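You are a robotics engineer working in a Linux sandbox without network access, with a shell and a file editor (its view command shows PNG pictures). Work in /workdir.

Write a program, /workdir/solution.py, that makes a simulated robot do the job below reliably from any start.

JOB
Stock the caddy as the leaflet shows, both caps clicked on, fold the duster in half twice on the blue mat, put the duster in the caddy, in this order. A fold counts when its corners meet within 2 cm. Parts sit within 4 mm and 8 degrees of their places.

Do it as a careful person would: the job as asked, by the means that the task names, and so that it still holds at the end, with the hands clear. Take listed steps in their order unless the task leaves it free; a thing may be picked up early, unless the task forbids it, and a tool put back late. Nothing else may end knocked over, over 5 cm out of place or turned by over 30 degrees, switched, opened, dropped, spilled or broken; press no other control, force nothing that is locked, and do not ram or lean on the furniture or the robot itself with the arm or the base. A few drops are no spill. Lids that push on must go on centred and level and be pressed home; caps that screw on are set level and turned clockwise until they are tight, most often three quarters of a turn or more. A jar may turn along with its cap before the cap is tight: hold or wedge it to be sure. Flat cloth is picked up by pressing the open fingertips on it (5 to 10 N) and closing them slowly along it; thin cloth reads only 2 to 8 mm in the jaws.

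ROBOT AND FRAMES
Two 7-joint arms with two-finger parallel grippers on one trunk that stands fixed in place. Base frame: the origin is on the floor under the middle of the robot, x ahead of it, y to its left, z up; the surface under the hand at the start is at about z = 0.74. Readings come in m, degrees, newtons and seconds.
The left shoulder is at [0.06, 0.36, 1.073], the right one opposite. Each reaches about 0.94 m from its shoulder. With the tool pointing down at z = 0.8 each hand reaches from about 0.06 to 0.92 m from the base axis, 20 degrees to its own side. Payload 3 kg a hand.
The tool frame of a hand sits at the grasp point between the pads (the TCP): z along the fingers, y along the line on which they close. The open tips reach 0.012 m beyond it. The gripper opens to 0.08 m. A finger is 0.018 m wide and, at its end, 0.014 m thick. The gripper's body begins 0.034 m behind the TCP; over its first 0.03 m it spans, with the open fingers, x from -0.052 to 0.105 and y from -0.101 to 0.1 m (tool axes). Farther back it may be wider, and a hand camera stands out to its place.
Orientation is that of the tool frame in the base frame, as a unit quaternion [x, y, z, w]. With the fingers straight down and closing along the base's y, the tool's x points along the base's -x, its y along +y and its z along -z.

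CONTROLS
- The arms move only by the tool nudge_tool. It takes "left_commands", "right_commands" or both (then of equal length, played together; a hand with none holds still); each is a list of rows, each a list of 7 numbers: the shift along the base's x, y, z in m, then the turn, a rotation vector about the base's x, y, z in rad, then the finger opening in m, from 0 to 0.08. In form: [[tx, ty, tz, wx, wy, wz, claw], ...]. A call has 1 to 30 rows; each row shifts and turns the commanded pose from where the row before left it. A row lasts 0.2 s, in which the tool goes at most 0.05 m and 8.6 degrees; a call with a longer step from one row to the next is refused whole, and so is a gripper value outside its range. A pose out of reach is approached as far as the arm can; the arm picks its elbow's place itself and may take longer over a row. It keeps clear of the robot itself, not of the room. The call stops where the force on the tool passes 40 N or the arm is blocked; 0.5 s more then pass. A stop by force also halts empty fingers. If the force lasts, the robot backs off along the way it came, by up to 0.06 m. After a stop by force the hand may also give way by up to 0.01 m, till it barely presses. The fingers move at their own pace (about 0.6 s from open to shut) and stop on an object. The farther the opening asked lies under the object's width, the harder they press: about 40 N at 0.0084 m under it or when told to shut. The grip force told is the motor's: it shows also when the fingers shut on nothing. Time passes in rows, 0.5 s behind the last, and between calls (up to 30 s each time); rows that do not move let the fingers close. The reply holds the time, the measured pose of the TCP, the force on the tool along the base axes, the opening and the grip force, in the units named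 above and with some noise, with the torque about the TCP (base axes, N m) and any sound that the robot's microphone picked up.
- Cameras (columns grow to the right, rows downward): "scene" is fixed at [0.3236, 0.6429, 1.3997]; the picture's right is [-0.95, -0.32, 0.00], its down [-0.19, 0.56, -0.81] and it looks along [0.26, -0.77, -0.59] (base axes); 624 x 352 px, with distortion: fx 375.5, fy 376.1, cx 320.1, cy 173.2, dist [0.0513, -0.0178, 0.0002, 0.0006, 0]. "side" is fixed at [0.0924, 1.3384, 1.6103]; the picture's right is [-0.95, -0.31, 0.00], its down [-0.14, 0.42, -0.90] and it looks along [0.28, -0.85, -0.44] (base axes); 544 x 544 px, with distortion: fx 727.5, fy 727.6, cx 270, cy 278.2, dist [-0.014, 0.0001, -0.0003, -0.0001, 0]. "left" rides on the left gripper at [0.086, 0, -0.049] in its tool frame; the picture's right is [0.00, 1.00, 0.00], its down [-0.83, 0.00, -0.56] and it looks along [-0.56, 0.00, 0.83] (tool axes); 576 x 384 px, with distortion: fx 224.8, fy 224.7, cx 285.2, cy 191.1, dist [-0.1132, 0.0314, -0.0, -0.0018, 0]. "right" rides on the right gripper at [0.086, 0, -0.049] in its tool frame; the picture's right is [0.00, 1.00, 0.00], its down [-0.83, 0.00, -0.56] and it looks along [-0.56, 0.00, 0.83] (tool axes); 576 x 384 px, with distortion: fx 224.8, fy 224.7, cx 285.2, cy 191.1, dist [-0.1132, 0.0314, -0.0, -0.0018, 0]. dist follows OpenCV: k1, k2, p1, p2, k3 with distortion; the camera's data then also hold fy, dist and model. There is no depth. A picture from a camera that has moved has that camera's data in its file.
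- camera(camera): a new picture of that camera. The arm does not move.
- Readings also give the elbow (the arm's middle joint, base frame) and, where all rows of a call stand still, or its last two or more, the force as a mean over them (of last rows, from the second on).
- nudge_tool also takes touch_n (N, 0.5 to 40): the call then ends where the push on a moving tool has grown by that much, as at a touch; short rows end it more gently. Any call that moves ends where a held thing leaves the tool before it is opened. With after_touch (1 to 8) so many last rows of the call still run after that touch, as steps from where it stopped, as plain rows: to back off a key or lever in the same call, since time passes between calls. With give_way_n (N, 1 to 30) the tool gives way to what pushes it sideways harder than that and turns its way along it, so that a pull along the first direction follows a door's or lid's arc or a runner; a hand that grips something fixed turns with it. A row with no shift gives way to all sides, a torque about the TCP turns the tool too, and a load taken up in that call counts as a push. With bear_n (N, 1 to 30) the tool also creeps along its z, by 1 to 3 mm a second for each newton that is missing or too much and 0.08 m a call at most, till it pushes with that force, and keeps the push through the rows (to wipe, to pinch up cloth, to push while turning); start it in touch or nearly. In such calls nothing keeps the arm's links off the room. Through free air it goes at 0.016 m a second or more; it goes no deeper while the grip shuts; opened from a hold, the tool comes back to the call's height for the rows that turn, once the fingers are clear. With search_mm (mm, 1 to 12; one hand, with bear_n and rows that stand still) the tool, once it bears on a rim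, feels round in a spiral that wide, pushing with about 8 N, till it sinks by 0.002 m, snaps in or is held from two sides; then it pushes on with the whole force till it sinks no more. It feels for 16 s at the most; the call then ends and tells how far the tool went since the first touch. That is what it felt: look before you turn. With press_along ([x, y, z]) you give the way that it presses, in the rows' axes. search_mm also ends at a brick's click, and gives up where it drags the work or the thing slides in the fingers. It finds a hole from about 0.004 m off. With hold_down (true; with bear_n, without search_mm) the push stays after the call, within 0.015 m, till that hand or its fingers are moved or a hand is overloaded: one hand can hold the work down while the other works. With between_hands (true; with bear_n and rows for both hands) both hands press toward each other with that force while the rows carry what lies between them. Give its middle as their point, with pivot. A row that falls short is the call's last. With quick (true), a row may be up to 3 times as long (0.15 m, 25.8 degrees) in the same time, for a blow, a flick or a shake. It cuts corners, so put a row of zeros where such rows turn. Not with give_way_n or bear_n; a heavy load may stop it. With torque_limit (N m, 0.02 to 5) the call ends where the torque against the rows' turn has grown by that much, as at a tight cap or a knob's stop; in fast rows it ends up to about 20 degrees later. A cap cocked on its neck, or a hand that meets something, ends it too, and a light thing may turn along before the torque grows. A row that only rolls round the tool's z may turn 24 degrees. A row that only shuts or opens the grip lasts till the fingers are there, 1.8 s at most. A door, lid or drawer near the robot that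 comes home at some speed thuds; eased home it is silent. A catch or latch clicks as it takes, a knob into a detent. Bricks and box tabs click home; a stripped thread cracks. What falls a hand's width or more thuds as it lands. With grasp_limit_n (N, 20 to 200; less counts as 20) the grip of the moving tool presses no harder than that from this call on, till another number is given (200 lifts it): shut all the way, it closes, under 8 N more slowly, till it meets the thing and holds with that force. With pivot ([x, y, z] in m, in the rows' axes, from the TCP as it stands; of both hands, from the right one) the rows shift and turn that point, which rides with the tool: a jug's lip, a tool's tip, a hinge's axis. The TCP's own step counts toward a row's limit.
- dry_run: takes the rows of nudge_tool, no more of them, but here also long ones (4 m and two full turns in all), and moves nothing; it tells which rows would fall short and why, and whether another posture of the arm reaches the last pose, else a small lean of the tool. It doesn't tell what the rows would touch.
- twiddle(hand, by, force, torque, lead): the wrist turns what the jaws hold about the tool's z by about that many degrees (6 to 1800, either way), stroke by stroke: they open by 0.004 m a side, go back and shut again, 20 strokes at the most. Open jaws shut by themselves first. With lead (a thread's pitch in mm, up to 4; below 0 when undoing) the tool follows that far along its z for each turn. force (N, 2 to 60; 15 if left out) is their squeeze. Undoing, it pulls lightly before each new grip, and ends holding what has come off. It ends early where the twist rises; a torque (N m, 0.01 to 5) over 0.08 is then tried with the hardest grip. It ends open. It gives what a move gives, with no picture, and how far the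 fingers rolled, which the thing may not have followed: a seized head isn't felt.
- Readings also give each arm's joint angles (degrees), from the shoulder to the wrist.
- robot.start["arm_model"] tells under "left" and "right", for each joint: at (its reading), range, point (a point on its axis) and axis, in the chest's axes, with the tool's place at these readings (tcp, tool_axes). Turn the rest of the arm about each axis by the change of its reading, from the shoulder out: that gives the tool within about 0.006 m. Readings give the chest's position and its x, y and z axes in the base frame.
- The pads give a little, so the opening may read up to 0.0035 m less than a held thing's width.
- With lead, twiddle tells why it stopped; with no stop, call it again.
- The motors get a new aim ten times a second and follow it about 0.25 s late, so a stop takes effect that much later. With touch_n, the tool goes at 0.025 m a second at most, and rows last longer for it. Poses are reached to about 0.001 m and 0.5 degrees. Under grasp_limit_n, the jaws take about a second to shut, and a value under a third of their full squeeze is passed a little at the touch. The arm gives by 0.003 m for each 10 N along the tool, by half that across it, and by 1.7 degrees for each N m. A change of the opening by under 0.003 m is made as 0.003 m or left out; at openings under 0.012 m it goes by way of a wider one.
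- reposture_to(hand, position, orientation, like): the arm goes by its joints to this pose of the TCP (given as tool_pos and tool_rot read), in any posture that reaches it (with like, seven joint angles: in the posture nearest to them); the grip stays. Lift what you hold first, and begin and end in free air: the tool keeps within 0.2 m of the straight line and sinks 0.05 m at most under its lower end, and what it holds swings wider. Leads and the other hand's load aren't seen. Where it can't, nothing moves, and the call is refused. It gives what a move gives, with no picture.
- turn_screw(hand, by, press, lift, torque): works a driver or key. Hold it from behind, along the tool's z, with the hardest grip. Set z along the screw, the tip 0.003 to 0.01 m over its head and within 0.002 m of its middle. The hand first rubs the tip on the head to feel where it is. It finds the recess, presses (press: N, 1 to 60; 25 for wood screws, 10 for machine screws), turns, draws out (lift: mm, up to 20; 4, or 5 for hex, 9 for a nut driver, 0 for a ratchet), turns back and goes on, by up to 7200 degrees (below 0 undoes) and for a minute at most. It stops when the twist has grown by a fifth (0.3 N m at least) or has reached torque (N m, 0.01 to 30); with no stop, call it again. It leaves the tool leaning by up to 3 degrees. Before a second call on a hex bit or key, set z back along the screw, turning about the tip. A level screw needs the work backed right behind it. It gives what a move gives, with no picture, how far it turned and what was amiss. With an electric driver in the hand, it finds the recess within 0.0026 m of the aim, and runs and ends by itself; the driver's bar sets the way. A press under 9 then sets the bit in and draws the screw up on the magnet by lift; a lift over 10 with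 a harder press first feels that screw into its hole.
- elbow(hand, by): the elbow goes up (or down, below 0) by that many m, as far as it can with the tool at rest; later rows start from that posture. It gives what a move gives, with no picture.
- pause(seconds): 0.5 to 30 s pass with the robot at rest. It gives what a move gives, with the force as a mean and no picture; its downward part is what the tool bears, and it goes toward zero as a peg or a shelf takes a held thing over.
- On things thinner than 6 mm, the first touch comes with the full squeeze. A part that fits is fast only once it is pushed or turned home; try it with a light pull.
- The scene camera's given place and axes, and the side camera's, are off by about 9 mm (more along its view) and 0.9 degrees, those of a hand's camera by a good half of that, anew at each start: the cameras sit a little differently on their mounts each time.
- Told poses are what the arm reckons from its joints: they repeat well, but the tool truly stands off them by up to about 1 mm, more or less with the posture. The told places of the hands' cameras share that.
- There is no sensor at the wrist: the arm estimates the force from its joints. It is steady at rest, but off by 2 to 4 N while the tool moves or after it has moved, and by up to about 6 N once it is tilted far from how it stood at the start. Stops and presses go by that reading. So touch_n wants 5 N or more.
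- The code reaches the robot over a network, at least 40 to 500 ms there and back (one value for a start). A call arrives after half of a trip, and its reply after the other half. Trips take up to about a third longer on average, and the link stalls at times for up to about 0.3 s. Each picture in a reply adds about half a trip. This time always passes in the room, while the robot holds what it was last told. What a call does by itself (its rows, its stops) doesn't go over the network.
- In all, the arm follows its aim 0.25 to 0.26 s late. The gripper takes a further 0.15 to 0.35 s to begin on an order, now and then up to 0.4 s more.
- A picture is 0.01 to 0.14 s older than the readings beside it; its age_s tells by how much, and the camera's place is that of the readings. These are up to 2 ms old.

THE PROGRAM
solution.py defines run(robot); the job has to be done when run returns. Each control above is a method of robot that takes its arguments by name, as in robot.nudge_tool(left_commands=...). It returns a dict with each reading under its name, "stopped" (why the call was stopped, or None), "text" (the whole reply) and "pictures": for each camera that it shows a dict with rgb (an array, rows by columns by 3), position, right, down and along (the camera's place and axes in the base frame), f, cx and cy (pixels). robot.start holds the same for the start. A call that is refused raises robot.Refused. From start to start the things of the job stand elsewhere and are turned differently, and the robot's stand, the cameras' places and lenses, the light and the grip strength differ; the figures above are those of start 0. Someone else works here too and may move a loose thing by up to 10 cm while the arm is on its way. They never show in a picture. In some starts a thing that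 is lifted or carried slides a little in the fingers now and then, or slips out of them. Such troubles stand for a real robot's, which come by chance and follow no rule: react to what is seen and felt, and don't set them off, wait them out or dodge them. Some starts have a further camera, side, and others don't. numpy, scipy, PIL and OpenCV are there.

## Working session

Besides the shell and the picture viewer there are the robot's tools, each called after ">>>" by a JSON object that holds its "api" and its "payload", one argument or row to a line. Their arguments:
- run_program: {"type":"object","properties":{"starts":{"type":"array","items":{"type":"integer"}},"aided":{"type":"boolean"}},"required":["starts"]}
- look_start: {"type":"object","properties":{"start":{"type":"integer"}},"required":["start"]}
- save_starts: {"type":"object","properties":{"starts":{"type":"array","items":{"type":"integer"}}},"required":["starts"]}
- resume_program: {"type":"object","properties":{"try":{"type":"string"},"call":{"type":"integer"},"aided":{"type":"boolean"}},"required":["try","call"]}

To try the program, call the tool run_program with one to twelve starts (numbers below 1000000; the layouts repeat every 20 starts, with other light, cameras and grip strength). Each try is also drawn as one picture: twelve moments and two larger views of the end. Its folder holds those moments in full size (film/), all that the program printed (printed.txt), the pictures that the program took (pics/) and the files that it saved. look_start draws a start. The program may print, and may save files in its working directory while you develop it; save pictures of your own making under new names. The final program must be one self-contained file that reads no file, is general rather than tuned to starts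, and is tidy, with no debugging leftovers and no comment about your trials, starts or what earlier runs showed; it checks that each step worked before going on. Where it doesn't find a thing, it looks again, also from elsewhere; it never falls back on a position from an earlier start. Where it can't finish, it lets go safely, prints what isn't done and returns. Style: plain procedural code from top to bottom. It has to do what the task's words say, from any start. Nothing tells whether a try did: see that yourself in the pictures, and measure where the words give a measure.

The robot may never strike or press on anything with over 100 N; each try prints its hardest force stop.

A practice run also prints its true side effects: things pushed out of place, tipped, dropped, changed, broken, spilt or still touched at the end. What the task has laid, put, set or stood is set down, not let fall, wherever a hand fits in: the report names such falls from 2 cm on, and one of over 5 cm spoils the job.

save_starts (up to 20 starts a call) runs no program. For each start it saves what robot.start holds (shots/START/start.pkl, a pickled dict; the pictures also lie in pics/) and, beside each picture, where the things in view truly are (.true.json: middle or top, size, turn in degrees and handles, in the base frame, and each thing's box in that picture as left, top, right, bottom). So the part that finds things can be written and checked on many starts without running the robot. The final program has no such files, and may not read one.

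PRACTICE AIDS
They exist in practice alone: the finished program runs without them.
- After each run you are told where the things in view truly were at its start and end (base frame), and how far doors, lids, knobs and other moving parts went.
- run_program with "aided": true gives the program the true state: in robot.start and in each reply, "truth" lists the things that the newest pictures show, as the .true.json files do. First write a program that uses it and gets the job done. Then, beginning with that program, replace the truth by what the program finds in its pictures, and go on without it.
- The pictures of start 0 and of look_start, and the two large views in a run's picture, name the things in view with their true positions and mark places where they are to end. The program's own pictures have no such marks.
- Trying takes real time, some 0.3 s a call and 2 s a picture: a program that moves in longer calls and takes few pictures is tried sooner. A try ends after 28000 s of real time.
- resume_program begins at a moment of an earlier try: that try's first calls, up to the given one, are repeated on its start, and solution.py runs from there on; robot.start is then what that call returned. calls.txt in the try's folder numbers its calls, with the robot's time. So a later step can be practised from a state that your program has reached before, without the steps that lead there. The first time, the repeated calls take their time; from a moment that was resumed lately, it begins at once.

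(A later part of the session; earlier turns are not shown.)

```bash
cd /workdir && cat src/a_motion.py src/e_cloth.py
```

```text
"""Stocks the cleaning caddy, spreads and folds the duster and lays it in the caddy."""
import cv2
import numpy as np
from scipy import ndimage
from scipy.optimize import least_squares
from scipy.spatial.transform import Rotation

TABLE = 0.74
UP = np.array([0.0, 0.0, 1.0])
DOWN = Rotation.from_quat([0, 1, 0, 0])
OPEN = 0.08
TIP = 0.012                      # from the TCP to the fingertips
HANDS = ("left", "right")
SHOULDERS = {"left": np.array([0.06, 0.36, 1.073]), "right": np.array([0.06, -0.36, 1.073])}


# ---------------------------------------------------------------- moving the hands

def at(xy, height):
    """The point that lies so high above the table."""
    return np.array([xy[0], xy[1], TABLE + height])


def unit(v):
    return np.asarray(v, float) / max(np.linalg.norm(v), 1e-9)


def heading(degrees):
    return np.array([np.cos(np.radians(degrees)), np.sin(np.radians(degrees))])


def bearing(v):
    return np.degrees(np.arctan2(v[1], v[0]))


def wrap(degrees, period=360):
    return (degrees + period / 2) % period - period / 2


def facing(yaw, lean=0.0, roll=0.0):
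    """Fingers down and the camera looking toward yaw; lean swings the fingertips that way."""
    return Rotation.from_euler("ZYX", [yaw, -lean, roll], degrees=True) * DOWN


def tool_pos(job, hand):
    return np.array(job["now"][hand + "_tool_pos"])


def tool_rot(job, hand):
    return Rotation.from_quat(job["now"][hand + "_tool_rot"])


def tool_angles(job, hand):
    """The yaw, lean and roll that facing() takes."""
    yaw, pitch, roll = (tool_rot(job, hand) * DOWN.inv()).as_euler("ZYX", degrees=True)
    middle = middle_yaw(hand, tool_pos(job, hand))
    return np.array([middle + wrap(yaw - middle), -pitch, roll])


def middle_yaw(hand, place):
    """The yaw at which the last joint is in the middle of its range."""
    return bearing(place[:2] - SHOULDERS[hand][:2]) + (45 if hand == "right" else -45)


def jaw_width(job, hand):
    return job["now"][hand + "_gripper_width"]


def tool_force(job, hand):
    return np.array(job["now"][hand + "_wrist_force"])


def play(job, rows, **options):
    """Plays rows ({hand: rows}) in as many calls as it takes; returns why they stopped, or None."""
    count = len(next(iter(rows.values())))
    for first in range(0, count, 30):
        commands = {hand + "_commands": [[float(v) for v in row] for row in own[first:first + 30]]
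                    for hand, own in rows.items()}
        job["now"] = job["robot"].nudge_tool(**commands, **options)
        for hand in rows:
            job["claw"][hand] = commands[hand + "_commands"][-1][6]
        job["heard"] += str(job["now"].get("heard", ""))
        if job["now"]["stopped"]:
            return job["now"]["stopped"]
    return None


def follow(job, paths, step=0.04, claw=None, rest=0, **options):
    """Leads the hands together through their waypoints, {hand: [(place, angles or None), ...]}."""
    rows = {hand: [] for hand in paths}
    place = {hand: tool_pos(job, hand) for hand in paths}
    angles = {hand: tool_angles(job, hand) for hand in paths}
    opening = {hand: job["claw"][hand] if claw is None else claw for hand in paths}
    for leg in zip(*paths.values()):
        shift, turn = {}, {}
        for hand, (goal, goal_angles) in zip(paths, leg):
            shift[hand] = goal - place[hand]
            turn[hand] = np.zeros(3)
            if goal_angles is not None:
                turn[hand] = np.append(goal_angles, [0, 0])[:3] - angles[hand]
        count = int(max(max(np.linalg.norm(shift[h]) / step, np.abs(turn[h]).sum() / 8.2) for h in paths)) + 1
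        for hand in paths:
            for _ in range(count):
                before = facing(*angles[hand])
                angles[hand] = angles[hand] + turn[hand] / count
                swing = (facing(*angles[hand]) * before.inv()).as_rotvec()
                rows[hand].append([*shift[hand] / count, *swing, opening[hand]])
            place[hand] = place[hand] + shift[hand]
    for hand in paths:
        rows[hand] += [[0] * 6 + [opening[hand]]] * rest
    return play(job, rows, **options)


def move(job, hand, place, angles=None, **options):
    return follow(job, {hand: [(np.asarray(place, float), angles)]}, **options)


def shift(job, hand, by, **options):
    return move(job, hand, tool_pos(job, hand) + by, **options)


def set_claw(job, hands, opening, rows=2, **options):
    return play(job, {hand: [[0] * 6 + [opening]] * rows for hand in hands}, **options)


def tuck_elbow(job, hand):
    """Brings the elbow back where it has swung to a side; the tool stays."""
    outward = 1 if hand == "right" else -1
    joints = np.array(job["now"][hand + "_joint angles"], float)
    if -28 < outward * joints[2] < 9:
        return None
    joints[[0, 2]] += (joints[2] + 12 * outward) * np.array([1, -1])
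    try:
        job["now"] = job["robot"].reposture_to(hand=hand, position=tool_pos(job, hand).tolist(),
                                               orientation=tool_rot(job, hand).as_quat().tolist(), like=joints.tolist())
    except job["robot"].Refused:
        return None
    return job["now"]["stopped"]


# ---------------------------------------------------------------- spreading the duster

DUSTER_SIDE = 0.272
PINCH = 0.03                     # the opening with which the fingertips are set on the cloth
WIDE_PINCH = 0.044
ANY_TURN = (0, 25, -25, 45, -45, 70, -70, 90, -90, 135, -135, 180)


def work_line(job):
    """How far from the mat's right edge the middle of the free part of the mat lies."""
    caddy = placed(grid((BLOCK_HALF[0], TRAY_MIDDLE - BLOCK_HALF[1]), (-BLOCK_HALF[1], BLOCK_HALF[1]), 0), job["caddy"])
    return max((on_mat(job, caddy)[:, 1].max() + MAT_SIZE[1]) / 2, MAT_SIZE[1] - 0.18)


def work_front(job):
    """How far from the mat's near edge the spread duster is to begin."""
    return np.clip(on_mat(job, job["leaflet"])[0] - 0.35, 0.035, max(0.05, 0.31 - job["mat"][0]))


def area_of(outline):
    return cv2.contourArea(outline.astype(np.float32), True)


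def duster_outline(job, view, height):
    """The duster's outline, anticlockwise in steps of 2 mm, or None."""
    ahead, left = np.arange(-0.1, 0.62, 0.001), np.arange(-0.02, 0.9, 0.001)
    pixels = project(view, placed(grid(ahead, left, height), job["mat"])).reshape(len(ahead), len(left), 2)
    yellow = sample(view["masks"]["yellow"], pixels) > 0.5
    yellow = cv2.morphologyEx(yellow.astype(np.uint8), cv2.MORPH_OPEN, np.ones((3, 3)))
    yellow = cv2.morphologyEx(yellow, cv2.MORPH_CLOSE, np.ones((5, 5)))
    contour = max(cv2.findContours(yellow, cv2.RETR_EXTERNAL, cv2.CHAIN_APPROX_NONE)[0], key=cv2.contourArea, default=None)
    if contour is None or cv2.contourArea(contour) < 3000:
        return None
    line = placed(np.c_[ahead[contour[:, 0, 1]], left[contour[:, 0, 0]], np.zeros(len(contour))], job["mat"])[:, :2]
    line = ndimage.gaussian_filter1d(line[::int(np.sign(area_of(line)))], 1.5, axis=0, mode="wrap")
    along = np.cumsum(np.linalg.norm(line - np.roll(line, 1, axis=0), axis=1))
    steps = np.arange(0, along[-1], 0.002)
    return np.c_[np.interp(steps, along, line[:, 0], period=along[-1]), np.interp(steps, along, line[:, 1], period=along[-1])]


def look_down(job, xy, height):
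    """A view with the right hand's camera straight above this place."""
    yaw = min(165, middle_yaw("right", xy) + 110)
    return look_from(job, xy - facing(yaw, -24).apply(CAMERA_PLACE)[:2], height, yaw, -24)


def see_duster(job, level=0.002):
    """The duster's outline, which lies so high, as seen from above it."""
    park(job, "left")
    for _ in range(5):
        job["claw"]["right"] = OPEN
        view = look_down(job, job["duster"], 0.33)
        outline = duster_outline(job, view, level)
        if outline is None:
            job["duster"] = mat_point(job, 0.2, 0.6 if on_mat(job, job["duster"])[1] < 0.4 else 0.25)
            continue
        aim, job["duster"] = job["duster"], (outline.min(axis=0) + outline.max(axis=0)) / 2
        if np.linalg.norm(job["duster"] - aim) < 0.06:
            job["view"] = view; report(job, outline)  # dev
            return outline
    raise RuntimeError("the duster was not found")


def tips_of(outline):
    """The outline's outward corners, each with how much it looks like a corner of the cloth itself."""
    def turning(reach):
        before, after = outline - np.roll(outline, reach, axis=0), np.roll(outline, -reach, axis=0) - outline
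        return wrap(bearing(after.T) - bearing(before.T)), after - before

    (near, _), (middle, inward), (far, _) = turning(5), turning(11), turning(20)
    sharp = near + middle
    tips = []
    for index in np.flatnonzero((sharp == ndimage.maximum_filter1d(sharp, 15, mode="wrap")) & (middle > 25)):
        square = np.exp(-((middle[index] - 88) / 22) ** 2 - ((far[index] - middle[index] - 3) / 25) ** 2
                        - (max(middle[index] - near[index] - 8, 0) / 20) ** 2)
        tips.append({"index": index, "place": outline[index], "inward": unit(inward[index]), "turn": middle[index],
                     "corner": max(square, 0.45 * np.clip((middle[index] - 40) / 60, 0, 1))})
    return tips


def edge_between(outline, first, second):
    """The outline from one tip to the next, and how straight it runs."""
    edge = np.roll(outline, -first["index"], axis=0)[:(second["index"] - first["index"]) % len(outline) + 1]
    bulge = (edge - edge[0]) @ heading(bearing(edge[-1] - edge[0]) - 90)
    return edge, np.exp(-(bulge.max() / 0.012) ** 2 - (bulge.min() / 0.025) ** 2)


def pair_merit(outline, first, second):
    """How much it promises to lift the duster by two tips, the second of which follows the first."""
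    length = np.linalg.norm(second["place"] - first["place"])
    corners = first["corner"] + second["corner"] + 2 * first["corner"] * second["corner"]
    return ((0.1 < length < DUSTER_SIDE + 0.012) * (0.15 + corners) * (0.25 + edge_between(outline, first, second)[1])
            * (0.1 + length) * 0.6 ** (first["tried"] + second["tried"]))


def tilted(angles, way, tilt):
    """The angles with the fingertips swung that way by so many degrees."""
    swing = Rotation.from_rotvec(tilt * np.append(heading(bearing(way) - 90), 0), degrees=True)
    yaw, pitch, roll = (swing * facing(*angles) * DOWN.inv()).as_euler("ZYX", degrees=True)
    return np.array([angles[0] + wrap(yaw - angles[0]), -pitch, roll])


def workable(poses):
    """The hands' poses, tilted as far as it takes to reach them and to keep the arms apart."""
    middle, options = np.mean([place for place, _ in poses.values()], axis=0), []
    for inward in range(0, 31, 5):
        option = {}
        for hand, (place, angles) in poses.items():
            angles = tilted(angles, middle - place, inward)
            option[hand] = place, max((tilted(angles, place - SHOULDERS[hand], tilt) for tilt in (0, 8, -8, 16, -16, 24, -24, 32, 40)),
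                                      key=lambda angles: min(spare_reach(hand, place, angles), 0.012))
        gap = clearance("right", *option["right"], 0, arm_balls("left", *option["left"])) if len(poses) == 2 else 1
        options.append((gap, option))
        if gap > 0.01:
            break
    return max(options, key=lambda option: option[0])[1]


def carry(job, way, **options):
    """Leads the hands through a list of their poses."""
    return follow(job, {hand: [poses[hand] for poses in way] for hand in way[0]}, **options)


def plan_hands(job, spots, yaws, opening, turns=(0, 180)):
    """The cost and the angles with which the hands best work at their spots, near their yaws; None if they cannot."""
    points, options = obstacles(job), {}
    for hand, spot in spots.items():
        place, options[hand] = at(spot, TIP), []
        for turn, lean in grid(turns, (0, 10, 20, -10, -20, -30)):
            off_middle = wrap(yaws[hand] + turn - middle_yaw(hand, place))
            angles = np.array([middle_yaw(hand, place) + off_middle, lean, 0])
            if (min(spare_reach(hand, place + rise * UP, angles) for rise in (0, 0.08)) > 0.005
                    and room_around(job, hand, place, angles, opening, points) > 0.008):
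                askew = abs(turn if len(spots) == 2 else wrap(turn, 180))
                options[hand].append((askew / 90 + abs(lean) / 60 + abs(off_middle) / 2000, angles))
        options[hand].sort(key=lambda option: option[0])
    if len(spots) == 1:
        return next(((cost, {hand: angles}) for cost, angles in options[hand]), None)
    plans = []
    for left_cost, left in options["left"][:20]:
        balls = arm_balls("left", at(spots["left"], TIP), left)
        for right_cost, right in options["right"][:20]:
            gap = clearance("right", at(spots["right"], TIP), right, opening, balls)
            if gap > 0.01:
                plans.append((left_cost + right_cost + 25 * max(0.02 - gap, 0), {"left": left, "right": right}))
    return min(plans, key=lambda plan: plan[0], default=None)


def plan_one_hand(job, spot, yaw, opening, turns=(0, 180)):
    """The hand that best works alone at the spot and its angles, or None."""
    plans = [(plan[0] + 0.2 * (hand == "left"), hand, plan[1][hand]) for hand in HANDS
             if (plan := plan_hands(job, {hand: spot}, {hand: yaw}, opening, turns))]
    return min(plans, key=lambda plan: plan[0])[1:] if plans else None


def hover_over(job, spots, angles, opening):
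    """Brings the hands just above their spots, and the other one out of the way; returns whether they got there."""
    for hand in HANDS:
        if hand not in spots:
            park(job, hand)
    for hand in sorted(spots, reverse=True):
        first = beside(spots["left"], spots["right"]) if hand == "left" and len(spots) == 2 else spots[hand]
        if travel(job, hand, at(first, 0.1), angles[hand], opening):
            return False
    follow(job, {hand: [(at(spot, height), angles[hand]) for height in (0.1, 0.04)] for hand, spot in spots.items()}, step=0.025)
    return all(np.linalg.norm(tool_pos(job, hand)[:2] - spot) < 0.006 for hand, spot in spots.items())


def beside(left, right):
    """Where the left hand waits while the right one comes or goes."""
    away = left + 0.12 * unit(unit(left - right) + (0, 1)) - SHOULDERS["left"][:2]
    return SHOULDERS["left"][:2] + unit(away) * np.clip(np.linalg.norm(away), 0.36, 0.76)


def press_on(job, hands, force):
    """Sets the fingertips on the cloth with this force or a little more."""
    lift_to(job, hands, TIP + 0.001, step=0.005, touch_n=6)
    for _ in range(10):
        hands = [hand for hand in hands if tool_force(job, hand)[2] < force]
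        rows = {}
        for hand in hands:
            push = tool_force(job, hand)[2]
            gap = np.clip(tool_pos(job, hand)[2] - TABLE - TIP - 0.002, 0, 0.003) * (push < 2.5)
            rows[hand] = [[0, 0, -down, 0, 0, 0, job["claw"][hand]] for down in (gap + 0.0003 * (force + 3 - push), 0)]
        if not rows or play(job, rows):
            break


def lift_to(job, hands, height, **options):
    follow(job, {hand: [(at(tool_pos(job, hand), height), None)] for hand in hands}, **options)


def pinch(job, spots, angles, opening):
    """Pinches up the top layer at the spots; returns whether every hand has got hold of it."""
    if not hover_over(job, spots, angles, opening):
        return False
    for deeper in (0, 0.006, 0.012):
        empty = [hand for hand in spots if not holds_cloth(job, hand)]
        if not empty:
            break
        if deeper:
            follow(job, {hand: [(at(spots[hand] + deeper * unit(job["duster"] - spots[hand]), 0.04), None)] for hand in empty},
                   claw=opening + deeper, rest=2)
        press_on(job, empty, 6)
        closing = [[0] * 6 + [width] for width in np.linspace(opening + deeper, 0, 8)[1:]]
        shut_and_lift(job, {hand: closing for hand in empty})
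    return all(holds_cloth(job, hand) for hand in spots)


def scoop(job, edges, inward, angles, depth, thick):
    """One finger of each hand holds the cloth down while the other pushes all layers of its edge up against it."""
    def pose(hand, opening):
        roll = np.degrees(thick / max(opening + 0.014, 0.032))
        return at(edges[hand] + (depth + wider - opening / 2) * inward, -opening / 2 * np.radians(roll)), rolled(angles[hand], inward, roll)

    def row(hand, before, after):
        (start, start_angles), (end, end_angles) = pose(hand, before), pose(hand, after)
        return [*(end - start), *(facing(*end_angles) * facing(*start_angles).inv()).as_rotvec(), after]

    for wider in (0, 0.003, 0.006):
        openings = np.linspace(depth + 0.012 + 2 * wider, 0.004, 11)[[0, 0, *range(11)]]
        poses = {hand: pose(hand, openings[0]) for hand in edges if not holds_cloth(job, hand)}
        if not poses:
            break
        if wider:
            follow(job, {hand: [(at(place, 0.04), turn)] for hand, (place, turn) in poses.items()}, claw=openings[0], rest=3)
        elif not hover_over(job, {hand: poses[hand][0][:2] for hand in edges}, {hand: poses[hand][1] for hand in edges}, openings[0]):
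            break
        press_on(job, poses, 6)
        shut_and_lift(job, {hand: [row(hand, *pair) for pair in zip(openings, openings[1:])] + [[0] * 7] for hand in poses})
    return all(holds_cloth(job, hand) for hand in edges)


def shut_and_lift(job, rows):
    if play(job, rows, grasp_limit_n=200):
        set_claw(job, rows, 0)
    f = [round(tool_force(job, hand)[2]) for hand in rows]  # dev
    lift_to(job, rows, 0.034, step=0.01, rest=2)
    print("  took", job["now"]["clock"], len(next(iter(rows.values()))), {hand[0]: jaw_width(job, hand) for hand in rows}, f)  # dev


def holds_cloth(job, hand):
    return job["claw"][hand] == 0 and jaw_width(job, hand) > 0.0008


def let_go(job, hands, opening=PINCH):
    set_claw(job, hands, opening)
    lift_to(job, hands, max(0.08, *(tool_pos(job, hand)[2] - TABLE for hand in hands)), step=0.02)


def withdraw(job, hands):
    if len(hands) == 2:
        move(job, "left", at(beside(*(tool_pos(job, hand)[:2] for hand in HANDS)), max(0.12, tool_pos(job, "left")[2] - TABLE)))
    park(job, "left")


def lay_out(job, hands):
    """Lifts the held duster till it hangs free, and draws it toward the robot while it sinks; returns why that stopped."""
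    angles = {hand: tool_angles(job, hand) for hand in hands}
    middle, line = np.mean([tool_pos(job, hand)[:2] for hand in hands], axis=0), work_line(job)
    offsets = {hand: tool_pos(job, hand)[:2] - middle for hand in hands}
    both = len(hands) == 2
    turn = wrap(job["mat"][2] + 90 - bearing(offsets["left"])) if both else 0
    length = 0.27 if both else 0.34
    front = work_front(job)
    far = min(on_mat(job, job["leaflet"])[0] - 0.03, front + 0.11 + length)

    def poses(centre, height, share=1):
        legs = {}
        for hand in hands:
            place = at(centre + placed([(*offsets[hand], 0)], (0, 0, share * turn))[0, :2], height)
            yaw = np.clip(angles[hand][0] + share * turn, *middle_yaw(hand, place) + np.array([-115, 115]))
            legs[hand] = place, np.array([yaw, *angles[hand][1:] * (1 - share)])
        return workable(legs)

    start = mat_point(job, front + 0.2, line)
    rise = [poses(middle, height, 0) for height in (0.1, 0.2)]
    if carry(job, rise + [poses(middle + k * (start - middle), length + 0.06, k) for k in (0, 0.25, 0.5, 0.75, 1)], step=0.03):
        return job["now"]["stopped"]
    if both:
        for hand in hands:
            offsets[hand] = 0.123 * unit(offsets[hand])
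        follow(job, {hand: [(place, None)] for hand, (place, _) in poses(start, length + 0.06).items()}, step=0.003, touch_n=6)
        half = np.linalg.norm(tool_pos(job, "left") - tool_pos(job, "right")) / 2 - 0.003
        half -= TIP * np.mean([np.linalg.norm(tool_rot(job, hand).apply(UP)[:2]) for hand in hands])
        offsets = {hand: half * unit(offset) for hand, offset in offsets.items()}
        print("  stretched", round(2 * half, 3), [jaw_width(job, hand) for hand in hands])  # dev
    job["duster"] = mat_point(job, front + length / 2, line)
    descent = ((far - 0.01, length), (front + length - 0.05, length - 0.05), (front + 0.025, 0.028))
    return (carry(job, [poses(start, length + 0.06), poses(mat_point(job, far, line), length + 0.04)], step=0.03, rest=4)
            or carry(job, [poses(mat_point(job, ahead, line), height) for ahead, height in descent], step=0.025))


def spot_inside(outline, place, depth=0.023):
    """The point nearest to the place that lies so deep inside the outline, or as deep as it can."""
    spots = place + grid(*[np.arange(-0.06, 0.061, 0.002)] * 2)
    depths = np.array([cv2.pointPolygonTest(outline.astype(np.float32), tuple(spot), True) for spot in spots])
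    return spots[np.argmin(np.linalg.norm(spots - place, axis=1) + 4 * np.maximum(depth - depths, 0))]


def grips_for(outline, first, second):
    """The ways to take two tips, the better first: their spots, and for a scoop the way into the cloth."""
    edge, straight = edge_between(outline, first, second)
    grips = [([first["spot"], second["spot"]], None)]
    if straight > 0.3 and not first["tried"] + second["tried"] and area_of(outline) > 0.3 * DUSTER_SIDE ** 2:
        along = (edge - edge[0]) @ unit(edge[-1] - edge[0])
        grips.insert(0, (edge[(along > 0.014) & (along < along[-1] - 0.014)][[0, -1]], heading(bearing(edge[-1] - edge[0]) + 90)))
    return grips


def tries_at(job, spot):
    """How often the duster has been taken hold of about here, one time after the other."""
    return sum(np.linalg.norm(spot - other) < 0.045 for other in job["tried"])


def choose_grip(job, outline):
    """Where the hands are to take hold of the duster next, their angles, and the way of the scoop or None for a pinch."""
    tips = tips_of(outline)
    for tip in tips:
        tip["spot"] = spot_inside(outline, tip["place"])
        tip["tried"] = tries_at(job, tip["spot"])
    pairs = sorted(((pair_merit(outline, first, second), i, k) for i, first in enumerate(tips) for k, second in enumerate(tips)), reverse=True)
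    best, grip = 0.04, None
    for merit, i, k in pairs[:8]:
        for rank, (ends, inward) in enumerate(grips_for(outline, tips[i], tips[k]) if merit > best else []):
            for left, right in (ends, ends[::-1]):
                way, spots = bearing(left - right), {"left": left, "right": right}
                if merit / (1 + rank) > best and abs(wrap(way - 90)) < 110:
                    plan = plan_hands(job, spots, {"left": way + 180, "right": way}, WIDE_PINCH, ANY_TURN if inward is None else (0, 180))
                    worth = merit / (1 + rank + 0.2 * plan[0] + 0.002 * abs(wrap(way - 90))) if plan else 0
                    if worth > best:
                        best, grip = worth, (spots, plan[1], inward)
    print(" pairs", [round(float(m), 2) for m, i, k in pairs[:3]], round(best, 2), grip and grip[2] is not None)  # dev
    if grip:
        return grip
    middle = outline.mean(axis=0)
    for tip in sorted(tips, key=lambda tip: -0.6 ** tip["tried"] * (tip["corner"] + 8 * np.linalg.norm(tip["place"] - middle))):
        plan = plan_one_hand(job, tip["spot"], bearing(tip["inward"]), PINCH, ANY_TURN)
        if plan:
            return {plan[0]: tip["spot"]}, {plan[0]: plan[1]}, None
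    raise RuntimeError("the duster is out of reach")


def lift_and_lay(job, outline):
    """Takes the duster by two tips or by one and lays it out anew, unless a scoop has caught more than one layer."""
    spots, angles, inward = choose_grip(job, outline)
    draw(job, outline, spots, angles, inward)  # dev
    if inward is None:
        pinch(job, spots, angles, PINCH)
    else:
        scoop(job, spots, inward, angles, 0.024, 0.0014)
    doubled = inward is not None and max(jaw_width(job, hand) for hand in spots) > 0.0028
    failed = [spot for hand, spot in spots.items() if doubled or not holds_cloth(job, hand)]
    if failed:
        job["tried"] += failed
    else:
        if lay_out(job, list(spots)) and len(spots) == 2:
            free = "left" if holds_cloth(job, "right") else "right"
            set_claw(job, [free], PINCH)
            park(job, free)
            del spots[free]
            lay_out(job, list(spots))
        job["tried"] = [tool_pos(job, hand)[:2] for hand, spot in spots.items() for _ in range(1 + tries_at(job, spot))]
    let_go(job, spots)
    withdraw(job, spots)


def corners_of(outline, yaw=0):
    """Where the four sides of the outline meet, looking toward yaw: near right, far right, far left, near left."""
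    box = cv2.boxPoints(cv2.minAreaRect(outline.astype(np.float32))).astype(float)
    box = box[::int(np.sign(area_of(box)))]
    box = np.roll(box, -np.argmax([unit(side) @ heading(yaw) for side in np.roll(box, -1, axis=0) - box]), axis=0)
    lines = []
    for start, end in zip(box, np.roll(box, -1, axis=0)):
        way = bearing(end - start)
        share = (outline - start) @ heading(way) / np.linalg.norm(end - start)
        inward = (outline - start) @ heading(way + 90)
        side = outline[(np.abs(share - 0.5) < 0.36) & (inward < inward.max() / 2)]
        side = side if len(side) > 5 else np.array([start, end])
        dx, dy, x, y = cv2.fitLine(1000 * side.astype(np.float32), cv2.DIST_HUBER, 0, 0.01, 0.01).ravel()
        lines.append((-dy, dx, (dx * y - dy * x) / 1000))
    lines = np.array(lines, float)
    return np.array([np.linalg.lstsq(lines[[i - 1, i], :2], lines[[i - 1, i], 2], rcond=None)[0] for i in range(4)])


def sides_of(corners):
    """The lengths of the right, far, left and near side."""
    return np.linalg.norm(np.roll(corners, -1, axis=0) - corners, axis=1)


def missing_at(outline, corners):
    """How far each corner lies outside the outline."""
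    return np.array([-cv2.pointPolygonTest(outline.astype(np.float32), tuple(corner), True) for corner in corners])


def rolled(angles, way, roll):
    """The angles rolled so that the finger that lies toward way is the higher one."""
    return np.array([*angles[:2], roll * np.sign(heading(angles[0] + 90) @ way)])


def sweep(job, ends, ways, angles):
    """One finger holds the cloth while the other strokes it out to its edge, which turns back what lies folded over."""
    starts = {hand: ends[hand] - OPEN * ways[hand] for hand in ends}
    follow(job, {hand: [(at(starts[hand], 0.06), rolled(angles[hand], ways[hand], 1.5))] for hand in ends}, claw=0.012, rest=2)
    lift_to(job, ends, 0.03)
    press_on(job, ends, 3)
    play(job, {hand: [[*0.0034 * ways[hand], 0, 0, 0, 0, opening] for opening in np.linspace(0.0188, OPEN, 10)]
               + [[0] * 6 + [OPEN]] for hand in ends}, bear_n=4)
    lift_to(job, ends, 0.07, step=0.02)


def smooth(job, end, way):
    """Strokes the cloth out to this point of its edge with one hand."""
    spot = end - 0.06 * way
    plan = plan_one_hand(job, spot, bearing(way) + 90, OPEN)
    if plan:
        hand, angles = plan
        park(job, HANDS[hand == "left"])
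        if not travel(job, hand, at(spot, 0.08), angles, 0.012):
            sweep(job, {hand: end}, {hand: way}, {hand: angles})


def smooth_corner(job, corners, i, missing):
    way = unit(unit(corners[i] - corners[i - 1]) + unit(corners[i] - corners[i - 3]))
    smooth(job, corners[i] - max(0, 2 * missing - 0.055) * way, way)


def lies_square(job, outline):
    """Whether the duster lies nearly open and square to the mat."""
    corners = corners_of(outline)
    askew = wrap(bearing((np.roll(corners, -1, axis=0) - corners).T) - job["mat"][2], 90)
    print("  spread?", askew.round(), (1000 * missing_at(outline, corners)).round(), round(area_of(outline) / DUSTER_SIDE ** 2, 2))  # dev
    return (sides_of(corners).min() > 0.21 and np.abs(askew).max() < 15 and np.ptp(askew) < 10
            and area_of(outline) > 0.9 * area_of(corners) and missing_at(outline, corners).max() < 0.055)


def spread_duster(job):
    """Lifts, lays out and smooths the duster until it lies flat; returns its outline."""
    strokes = 0
    for attempt in range(20):
        outline = see_duster(job)
        if over_caddy(job, outline).any():
            shake_out(job, outline)
            continue
        if lies_square(job, outline):
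            corners, leeway = corners_of(outline), 0.0003 * attempt
            missing = missing_at(outline, corners)
            whole = sides_of(corners).min() > DUSTER_SIDE - 0.012 - leeway and area_of(outline) > (DUSTER_SIDE - 0.007 - leeway) ** 2
            if whole and missing.max() < 0.006 + 0.001 * strokes + leeway:
                return outline
            ears = np.flatnonzero(missing > (0.006 if whole else (1, 0.012, 0.012, 1)))
            if len(ears) and strokes < 1 + whole:
                strokes += 1
                for i in ears:
                    smooth_corner(job, corners, i, missing[i])
                continue
        strokes = 0
        lift_and_lay(job, outline)
    raise RuntimeError("the duster does not lie flat")
```

```bash
cd /workdir && cat src/f_fold.py src/g_run.py
```

```text
# ---------------------------------------------------------------- folding the duster and putting it away

def back_off(job):
    """Lets go of the cloth with the right hand and draws the fingers straight out of it."""
    set_claw(job, ["right"], 0.024)
    shift(job, "right", tool_rot(job, "right").apply(-0.07 * UP), step=0.015)


def fold_once(job, outline):
    """Lifts the flat duster by its middle line and draws it onto the mat doubled; returns whether it was held all the way."""
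    corners = corners_of(outline)
    across, along = corners[2:].sum(axis=0) - corners[:2].sum(axis=0), corners[1:3].sum(axis=0) - corners[::3].sum(axis=0)
    # The fold is set a little askew, which makes up for what the outer layer loses round the second fold.
    way, half = 0.45 * bearing(across) + 0.55 * (bearing(along) + 90) + 0.6, np.linalg.norm(across) / 4 - 0.02
    sides = {"left": 1, "right": -1}
    spots = {hand: corners.mean(axis=0) + side * half * heading(way) + 0.0015 * heading(way + 90) for hand, side in sides.items()}
    plan = plan_hands(job, spots, {"left": way + 180, "right": way}, WIDE_PINCH, (0, 15, -15))
    done = plan is not None and pinch(job, spots, plan[1], WIDE_PINCH)
    if done:
        first, line = max(-0.05, 0.27 - job["mat"][0]), work_line(job)
        last = min(first + 0.26, on_mat(job, job["leaflet"])[0] - 0.08)
        path = [workable({hand: (at(mat_point(job, first + k * (last - first), line + side * half), height),
                                 plan[1][hand] + (job["mat"][2] + 90 - way, 0, 0)) for hand, side in sides.items()})
                for k, height in ((0, 0.16), (0, 0.135), (0.45, 0.112), (0.72, 0.085), (1, 0.028))]
        carry(job, [{hand: (at(spots[hand], 0.16), None) for hand in HANDS}, path[0]], step=0.02, rest=4)
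        carry(job, path[1:], step=0.015)
        done = all(holds_cloth(job, hand) for hand in HANDS)
        job["duster"] = mat_point(job, last - 0.06, line)
    let_go(job, HANDS)
    withdraw(job, HANDS)
    return done


def misfit(outline, depth, width):
    """How far the outline is from a rectangle of this size."""
    corners = corners_of(outline)
    return max(np.abs(sides_of(corners) - (depth, width, depth, width)).max(), missing_at(outline, corners).max() - 0.005)


def fold_again(job, outline):
    """Lays the right end of the once folded duster on its left end; returns whether it was held all the way."""
    corners = corners_of(outline)
    right, left = corners[:2].mean(axis=0), corners[2:].mean(axis=0)
    way = unit(left - right)
    plan = plan_hands(job, {"right": right + 0.03 * way}, {"right": bearing(way) - 90}, OPEN)
    done = plan is not None and scoop(job, {"right": right}, way, plan[1], 0.045, 0.0028)
    if done:
        lift_to(job, ["right"], 0.052, step=0.015, rest=2)
        start, goal, path = tool_pos(job, "right")[:2], left - 0.033 * way, []
        for k, height, roll in ((0.25, 0.068, 0), (0.55, 0.096, -8), (0.82, 0.063, -18), (1, 0.021, -25)):
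            angles = rolled(plan[1]["right"], way, roll)
            path.append((at(start + k * (goal - start), height) - facing(*angles).apply(TIP * UP), angles))
        follow(job, {"right": path}, step=0.02)
        done = holds_cloth(job, "right")
        job["duster"] = left + (right - left) / 4
    back_off(job)
    return done


def layer_corners(view, place, ways):
    """The corners of the layers that show round a place: points from which edges run about along both ways."""
    steps, inner, length = np.arange(-0.02, 0.07, 0.0004), np.s_[125:, 125:], 40
    points = place + np.c_[grid(steps, steps) @ ways, np.zeros(len(steps) ** 2)].reshape(len(steps), len(steps), 3)
    pixels = project(view, points)
    light = np.log(sample(view["smooth"], pixels)[..., :2].mean(axis=2) + 8)
    blueness = sample(view["tint"], pixels)[..., 1]
    cloth = blueness < 0.6 * np.median(blueness[inner])

    def slope(image, blur):
        return np.array([ndimage.gaussian_filter(image, blur, order) for order in ((1, 0), (0, 1))])

    def along_edge(turn, order):
        edge = np.tensordot(heading(turn + 90)[::order], rise, 1)
        return np.mean([np.roll(edge, -np.rint(k * heading(turn)[::order]).astype(int), (0, 1)) for k in range(2, length)], axis=0)

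    rise = slope(light, 1) - slope(light, 4)
    rise = np.where(ndimage.minimum_filter(cloth, 5), rise / (5.5 * np.median(np.abs(rise[0][inner])) + 1e-4), slope(6.0 * cloth, 1))
    rise /= np.maximum(np.linalg.norm(rise, axis=0), 1)
    first, second = ([along_edge(order * turn, order) for turn in range(-32, 33, 4)] for order in (1, -1))
    rating = np.minimum(first, ndimage.maximum_filter1d(second, 13, axis=0)).max(axis=0)
    rating = ndimage.gaussian_filter(rating, 1)[:-length, :-length]
    return points[:-length, :-length][(rating == ndimage.maximum_filter(rating, 13)) & (rating > 0.62), :2]


def corner_gap(job, corners, level):
    """How far apart the corners of the layers lie at the last of these corners, seen at a slant from close by."""
    ways = np.array([unit(corners[2] - corners[3]), unit(corners[0] - corners[3])])
    points, middle = obstacles(job), middle_yaw("right", corners[3])
    for lean, turn in grid((0, -12, -24, -36), (55, 20, 90)):
        yaw = middle + wrap(bearing(ways[1]) + turn - middle)
        camera = facing(yaw, lean).apply(CAMERA_PLACE)
        place = at(corners[3] + (0.008 - (0.047 + camera[2]) * np.array([0.14, 0.42])) @ ways - camera[:2], 0.055)
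        if room_around(job, "right", place, (yaw, lean), OPEN, points) > 0.015 and spare_reach("right", place, (yaw, lean)) > 0:
            break
    view = look_from(job, place, 0.055, yaw, lean)
    found = layer_corners(view, at(corners[3], level), ways)
    keep(job, view, corners, level, ways, found)  # dev
    return np.linalg.norm(found[:, None] - found, axis=2).max() if len(found) else np.inf


def shake_out(job, outline):
    """Lifts the top layer of the duster by the corner away from the caddy's block, and lays it out on the mat."""
    free = placed([(-0.3, 0.2, 0)], job["caddy"])[0, :2] if over_caddy(job, outline).any() else mat_point(job, 0, MAT_SIZE[1])
    for place in sorted(outline[::8], key=lambda place: np.linalg.norm(place - free)):
        spot = spot_inside(outline, place, 0.038)
        plan = plan_hands(job, {"right": spot}, {"right": bearing(job["duster"] - spot)}, PINCH, ANY_TURN)
        if plan:
            if pinch(job, {"right": spot}, plan[1], PINCH):
                lay_out(job, ["right"])
            break
    let_go(job, ["right"])
    job["tried"] = [tool_pos(job, "right")[:2]]


def fold_duster(job, strict):
    """Spreads the duster and folds it twice; returns whether that has worked."""
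    if not fold_once(job, spread_duster(job)):
        return False
    outline = see_duster(job)
    print("FOLD1", round(misfit(outline, 0.1345, 0.277), 4))  # dev
    if misfit(outline, 0.1345, 0.277) > (0.0075 if strict else 0.02) or not fold_again(job, outline):
        job["tried"] = [spot_inside(outline, corner) for corner in np.repeat(corners_of(outline), (1, 3, 3, 1), axis=0)]
        return False
    outline = see_duster(job)
    print("FOLD2", round(misfit(outline, 0.137, 0.139), 3))  # dev
    for _ in range(2):
        if misfit(outline, 0.137, 0.139) > 0.03:
            break
        smooth_corner(job, corners_of(outline), 3, 0)
        outline = see_duster(job)
        print("TIDY", round(misfit(outline, 0.137, 0.139), 3))  # dev
        if misfit(outline, 0.137, 0.139) < 0.02 and corner_gap(job, corners_of(outline), 0.006) < 0.021 or not strict:
            return True
    shake_out(job, outline)
    return False


def tray_middle(job):
    return placed([(TRAY_MIDDLE, 0, 0)], job["caddy"])[0, :2]


def plan_entry(job):
    """The way, along the block, on which the duster is drawn into the tray, where the hand ends and its angles there."""
    points, tray = obstacles(job), tray_middle(job)
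    way = heading(job["caddy"][2] + 90)
    way = way * np.sign(way @ (tray - mat_point(job, 0.35, 0.4)))
    yaw, plans = wrap(bearing(way) + 90), []
    for beyond, lean, roll in grid((0.038, 0.033), (0, 10, 20, -10, -20), (0, 6, 12, 18)):
        angles = rolled((yaw, lean), way, roll)
        end = tray + beyond * way - facing(*angles).apply(TIP * UP)[:2]
        places = [at(end - back * way, height) for back, height in ((0, 0.03), (0.05, 0.06), (0.17, 0.06), (0.02, 0.12))]
        room = min(min(room_around(job, "right", place, angles, 0.024, points), spare_reach("right", place, angles)) for place in places)
        plans.append((min(room, 0.012) + 0.5 * beyond - 1e-4 * (abs(lean) + roll), way, end, angles))
    return max(plans, key=lambda plan: plan[0])[1:]


def draw_into_tray(job, outline):
    """Takes the folded duster by its last fold and draws it over the rim into the tray; returns whether it was held all the way."""
    corners = corners_of(outline)
    fold, yaw = corners[:2].mean(axis=0), bearing(corners[1] - corners[0])
    way, end, angles = plan_entry(job)
    plan = plan_hands(job, {"right": fold + 0.02 * heading(yaw + 90)}, {"right": yaw}, OPEN, (0,))
    done = plan is not None and scoop(job, {"right": fold}, heading(yaw + 90), plan[1], 0.044, 0.0055)
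    if done:
        lift_to(job, ["right"], 0.052, step=0.015, rest=2)
        rel(job)  # dev
        start, start_angles = tool_pos(job, "right")[:2], plan[1]["right"]
        lead = end - np.clip((end - start) @ way - 0.1, 0.17, 0.26) * way
        bend = lead + 0.4 * (start - lead) - 0.4 * max((start - lead) @ way, 0) * way
        path = [(at(bend, 0.055), start_angles), (at(lead, 0.06), (start_angles + angles) / 2), (at(end - 0.1 * way, 0.065), angles),
                (at(end - 0.04 * way, 0.06), angles), (at(end, 0.045), angles), (at(end, 0.03), angles)]
        follow(job, {"right": path}, step=0.01)
        done = holds_cloth(job, "right")
        job["duster"] = tray_middle(job)
    back_off(job)
    return done


def stow_duster(job):
    """Puts the folded duster in the caddy's tray; returns whether it lies inside with its corners together."""
    outline = see_duster(job)
    for _ in range(3):
        if over_caddy(job, outline).any() or misfit(outline, 0.137, 0.139) > 0.03:
            break
        outline = see_duster(job, FLOOR + 0.002 if draw_into_tray(job, outline) else 0.002)
    yaw = plan_entry(job)[2][0]
    inside = np.abs(in_caddy(job, outline) - (TRAY_MIDDLE, 0)).max() < BLOCK_HALF[1] + 0.004
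    print("TRAY", round(misfit(outline, 0.138, 0.138), 3), (np.abs(in_caddy(job, outline) - (TRAY_MIDDLE, 0)).max(0) * 1000).round())  # dev
    return inside and misfit(outline, 0.138, 0.138) < 0.022 and corner_gap(job, corners_of(outline, yaw), FLOOR + 0.006) < 0.019


# ---------------------------------------------------------------- the whole job

def clear_hands(job):
    """Sets down whatever the hands still hold, and takes them up and away."""
    holding = [hand for hand in HANDS if job["claw"][hand] == 0]
    if holding:
        lift_to(job, holding, 0.025, step=0.005, touch_n=6)
        let_go(job, holding, 0.05)
    for hand in HANDS:
        lift_to(job, [hand], max(0.25, tool_pos(job, hand)[2] - TABLE))


def run(robot):
    job = {"robot": robot, "now": robot.start, "claw": dict.fromkeys(HANDS, OPEN), "heard": "", "balance": {},
           "mount": dict.fromkeys(HANDS, np.zeros(6)), "parts": {}, "stocked": [], "bumps": [], "tried": []}
    job["T"] = {}  # dev
    stowed = False
    try:
        survey(job)
        stock_caddy(job)
        dump(job); print("STOCKED", job["now"]["clock"])  # dev
        for tries_left in range(6, -1, -1):
            if fold_duster(job, strict=tries_left > 1):
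                check_stock(job)
                stowed = stow_duster(job)
            if stowed and again(job): continue  # dev
            if stowed:
                break
        check_stock(job)
    except (RuntimeError, robot.Refused) as trouble:
        print(f"Stopped: {trouble}.")
    clear_hands(job)
    for name in PARTS:
        if name not in job["stocked"]:
            print(f"Not done: the {name} is not in its place.")
    if not stowed:
        print("Not done: the duster does not lie in the caddy with its corners together.")
    print("END", job["now"]["clock"], " " * 2500)  # dev
```

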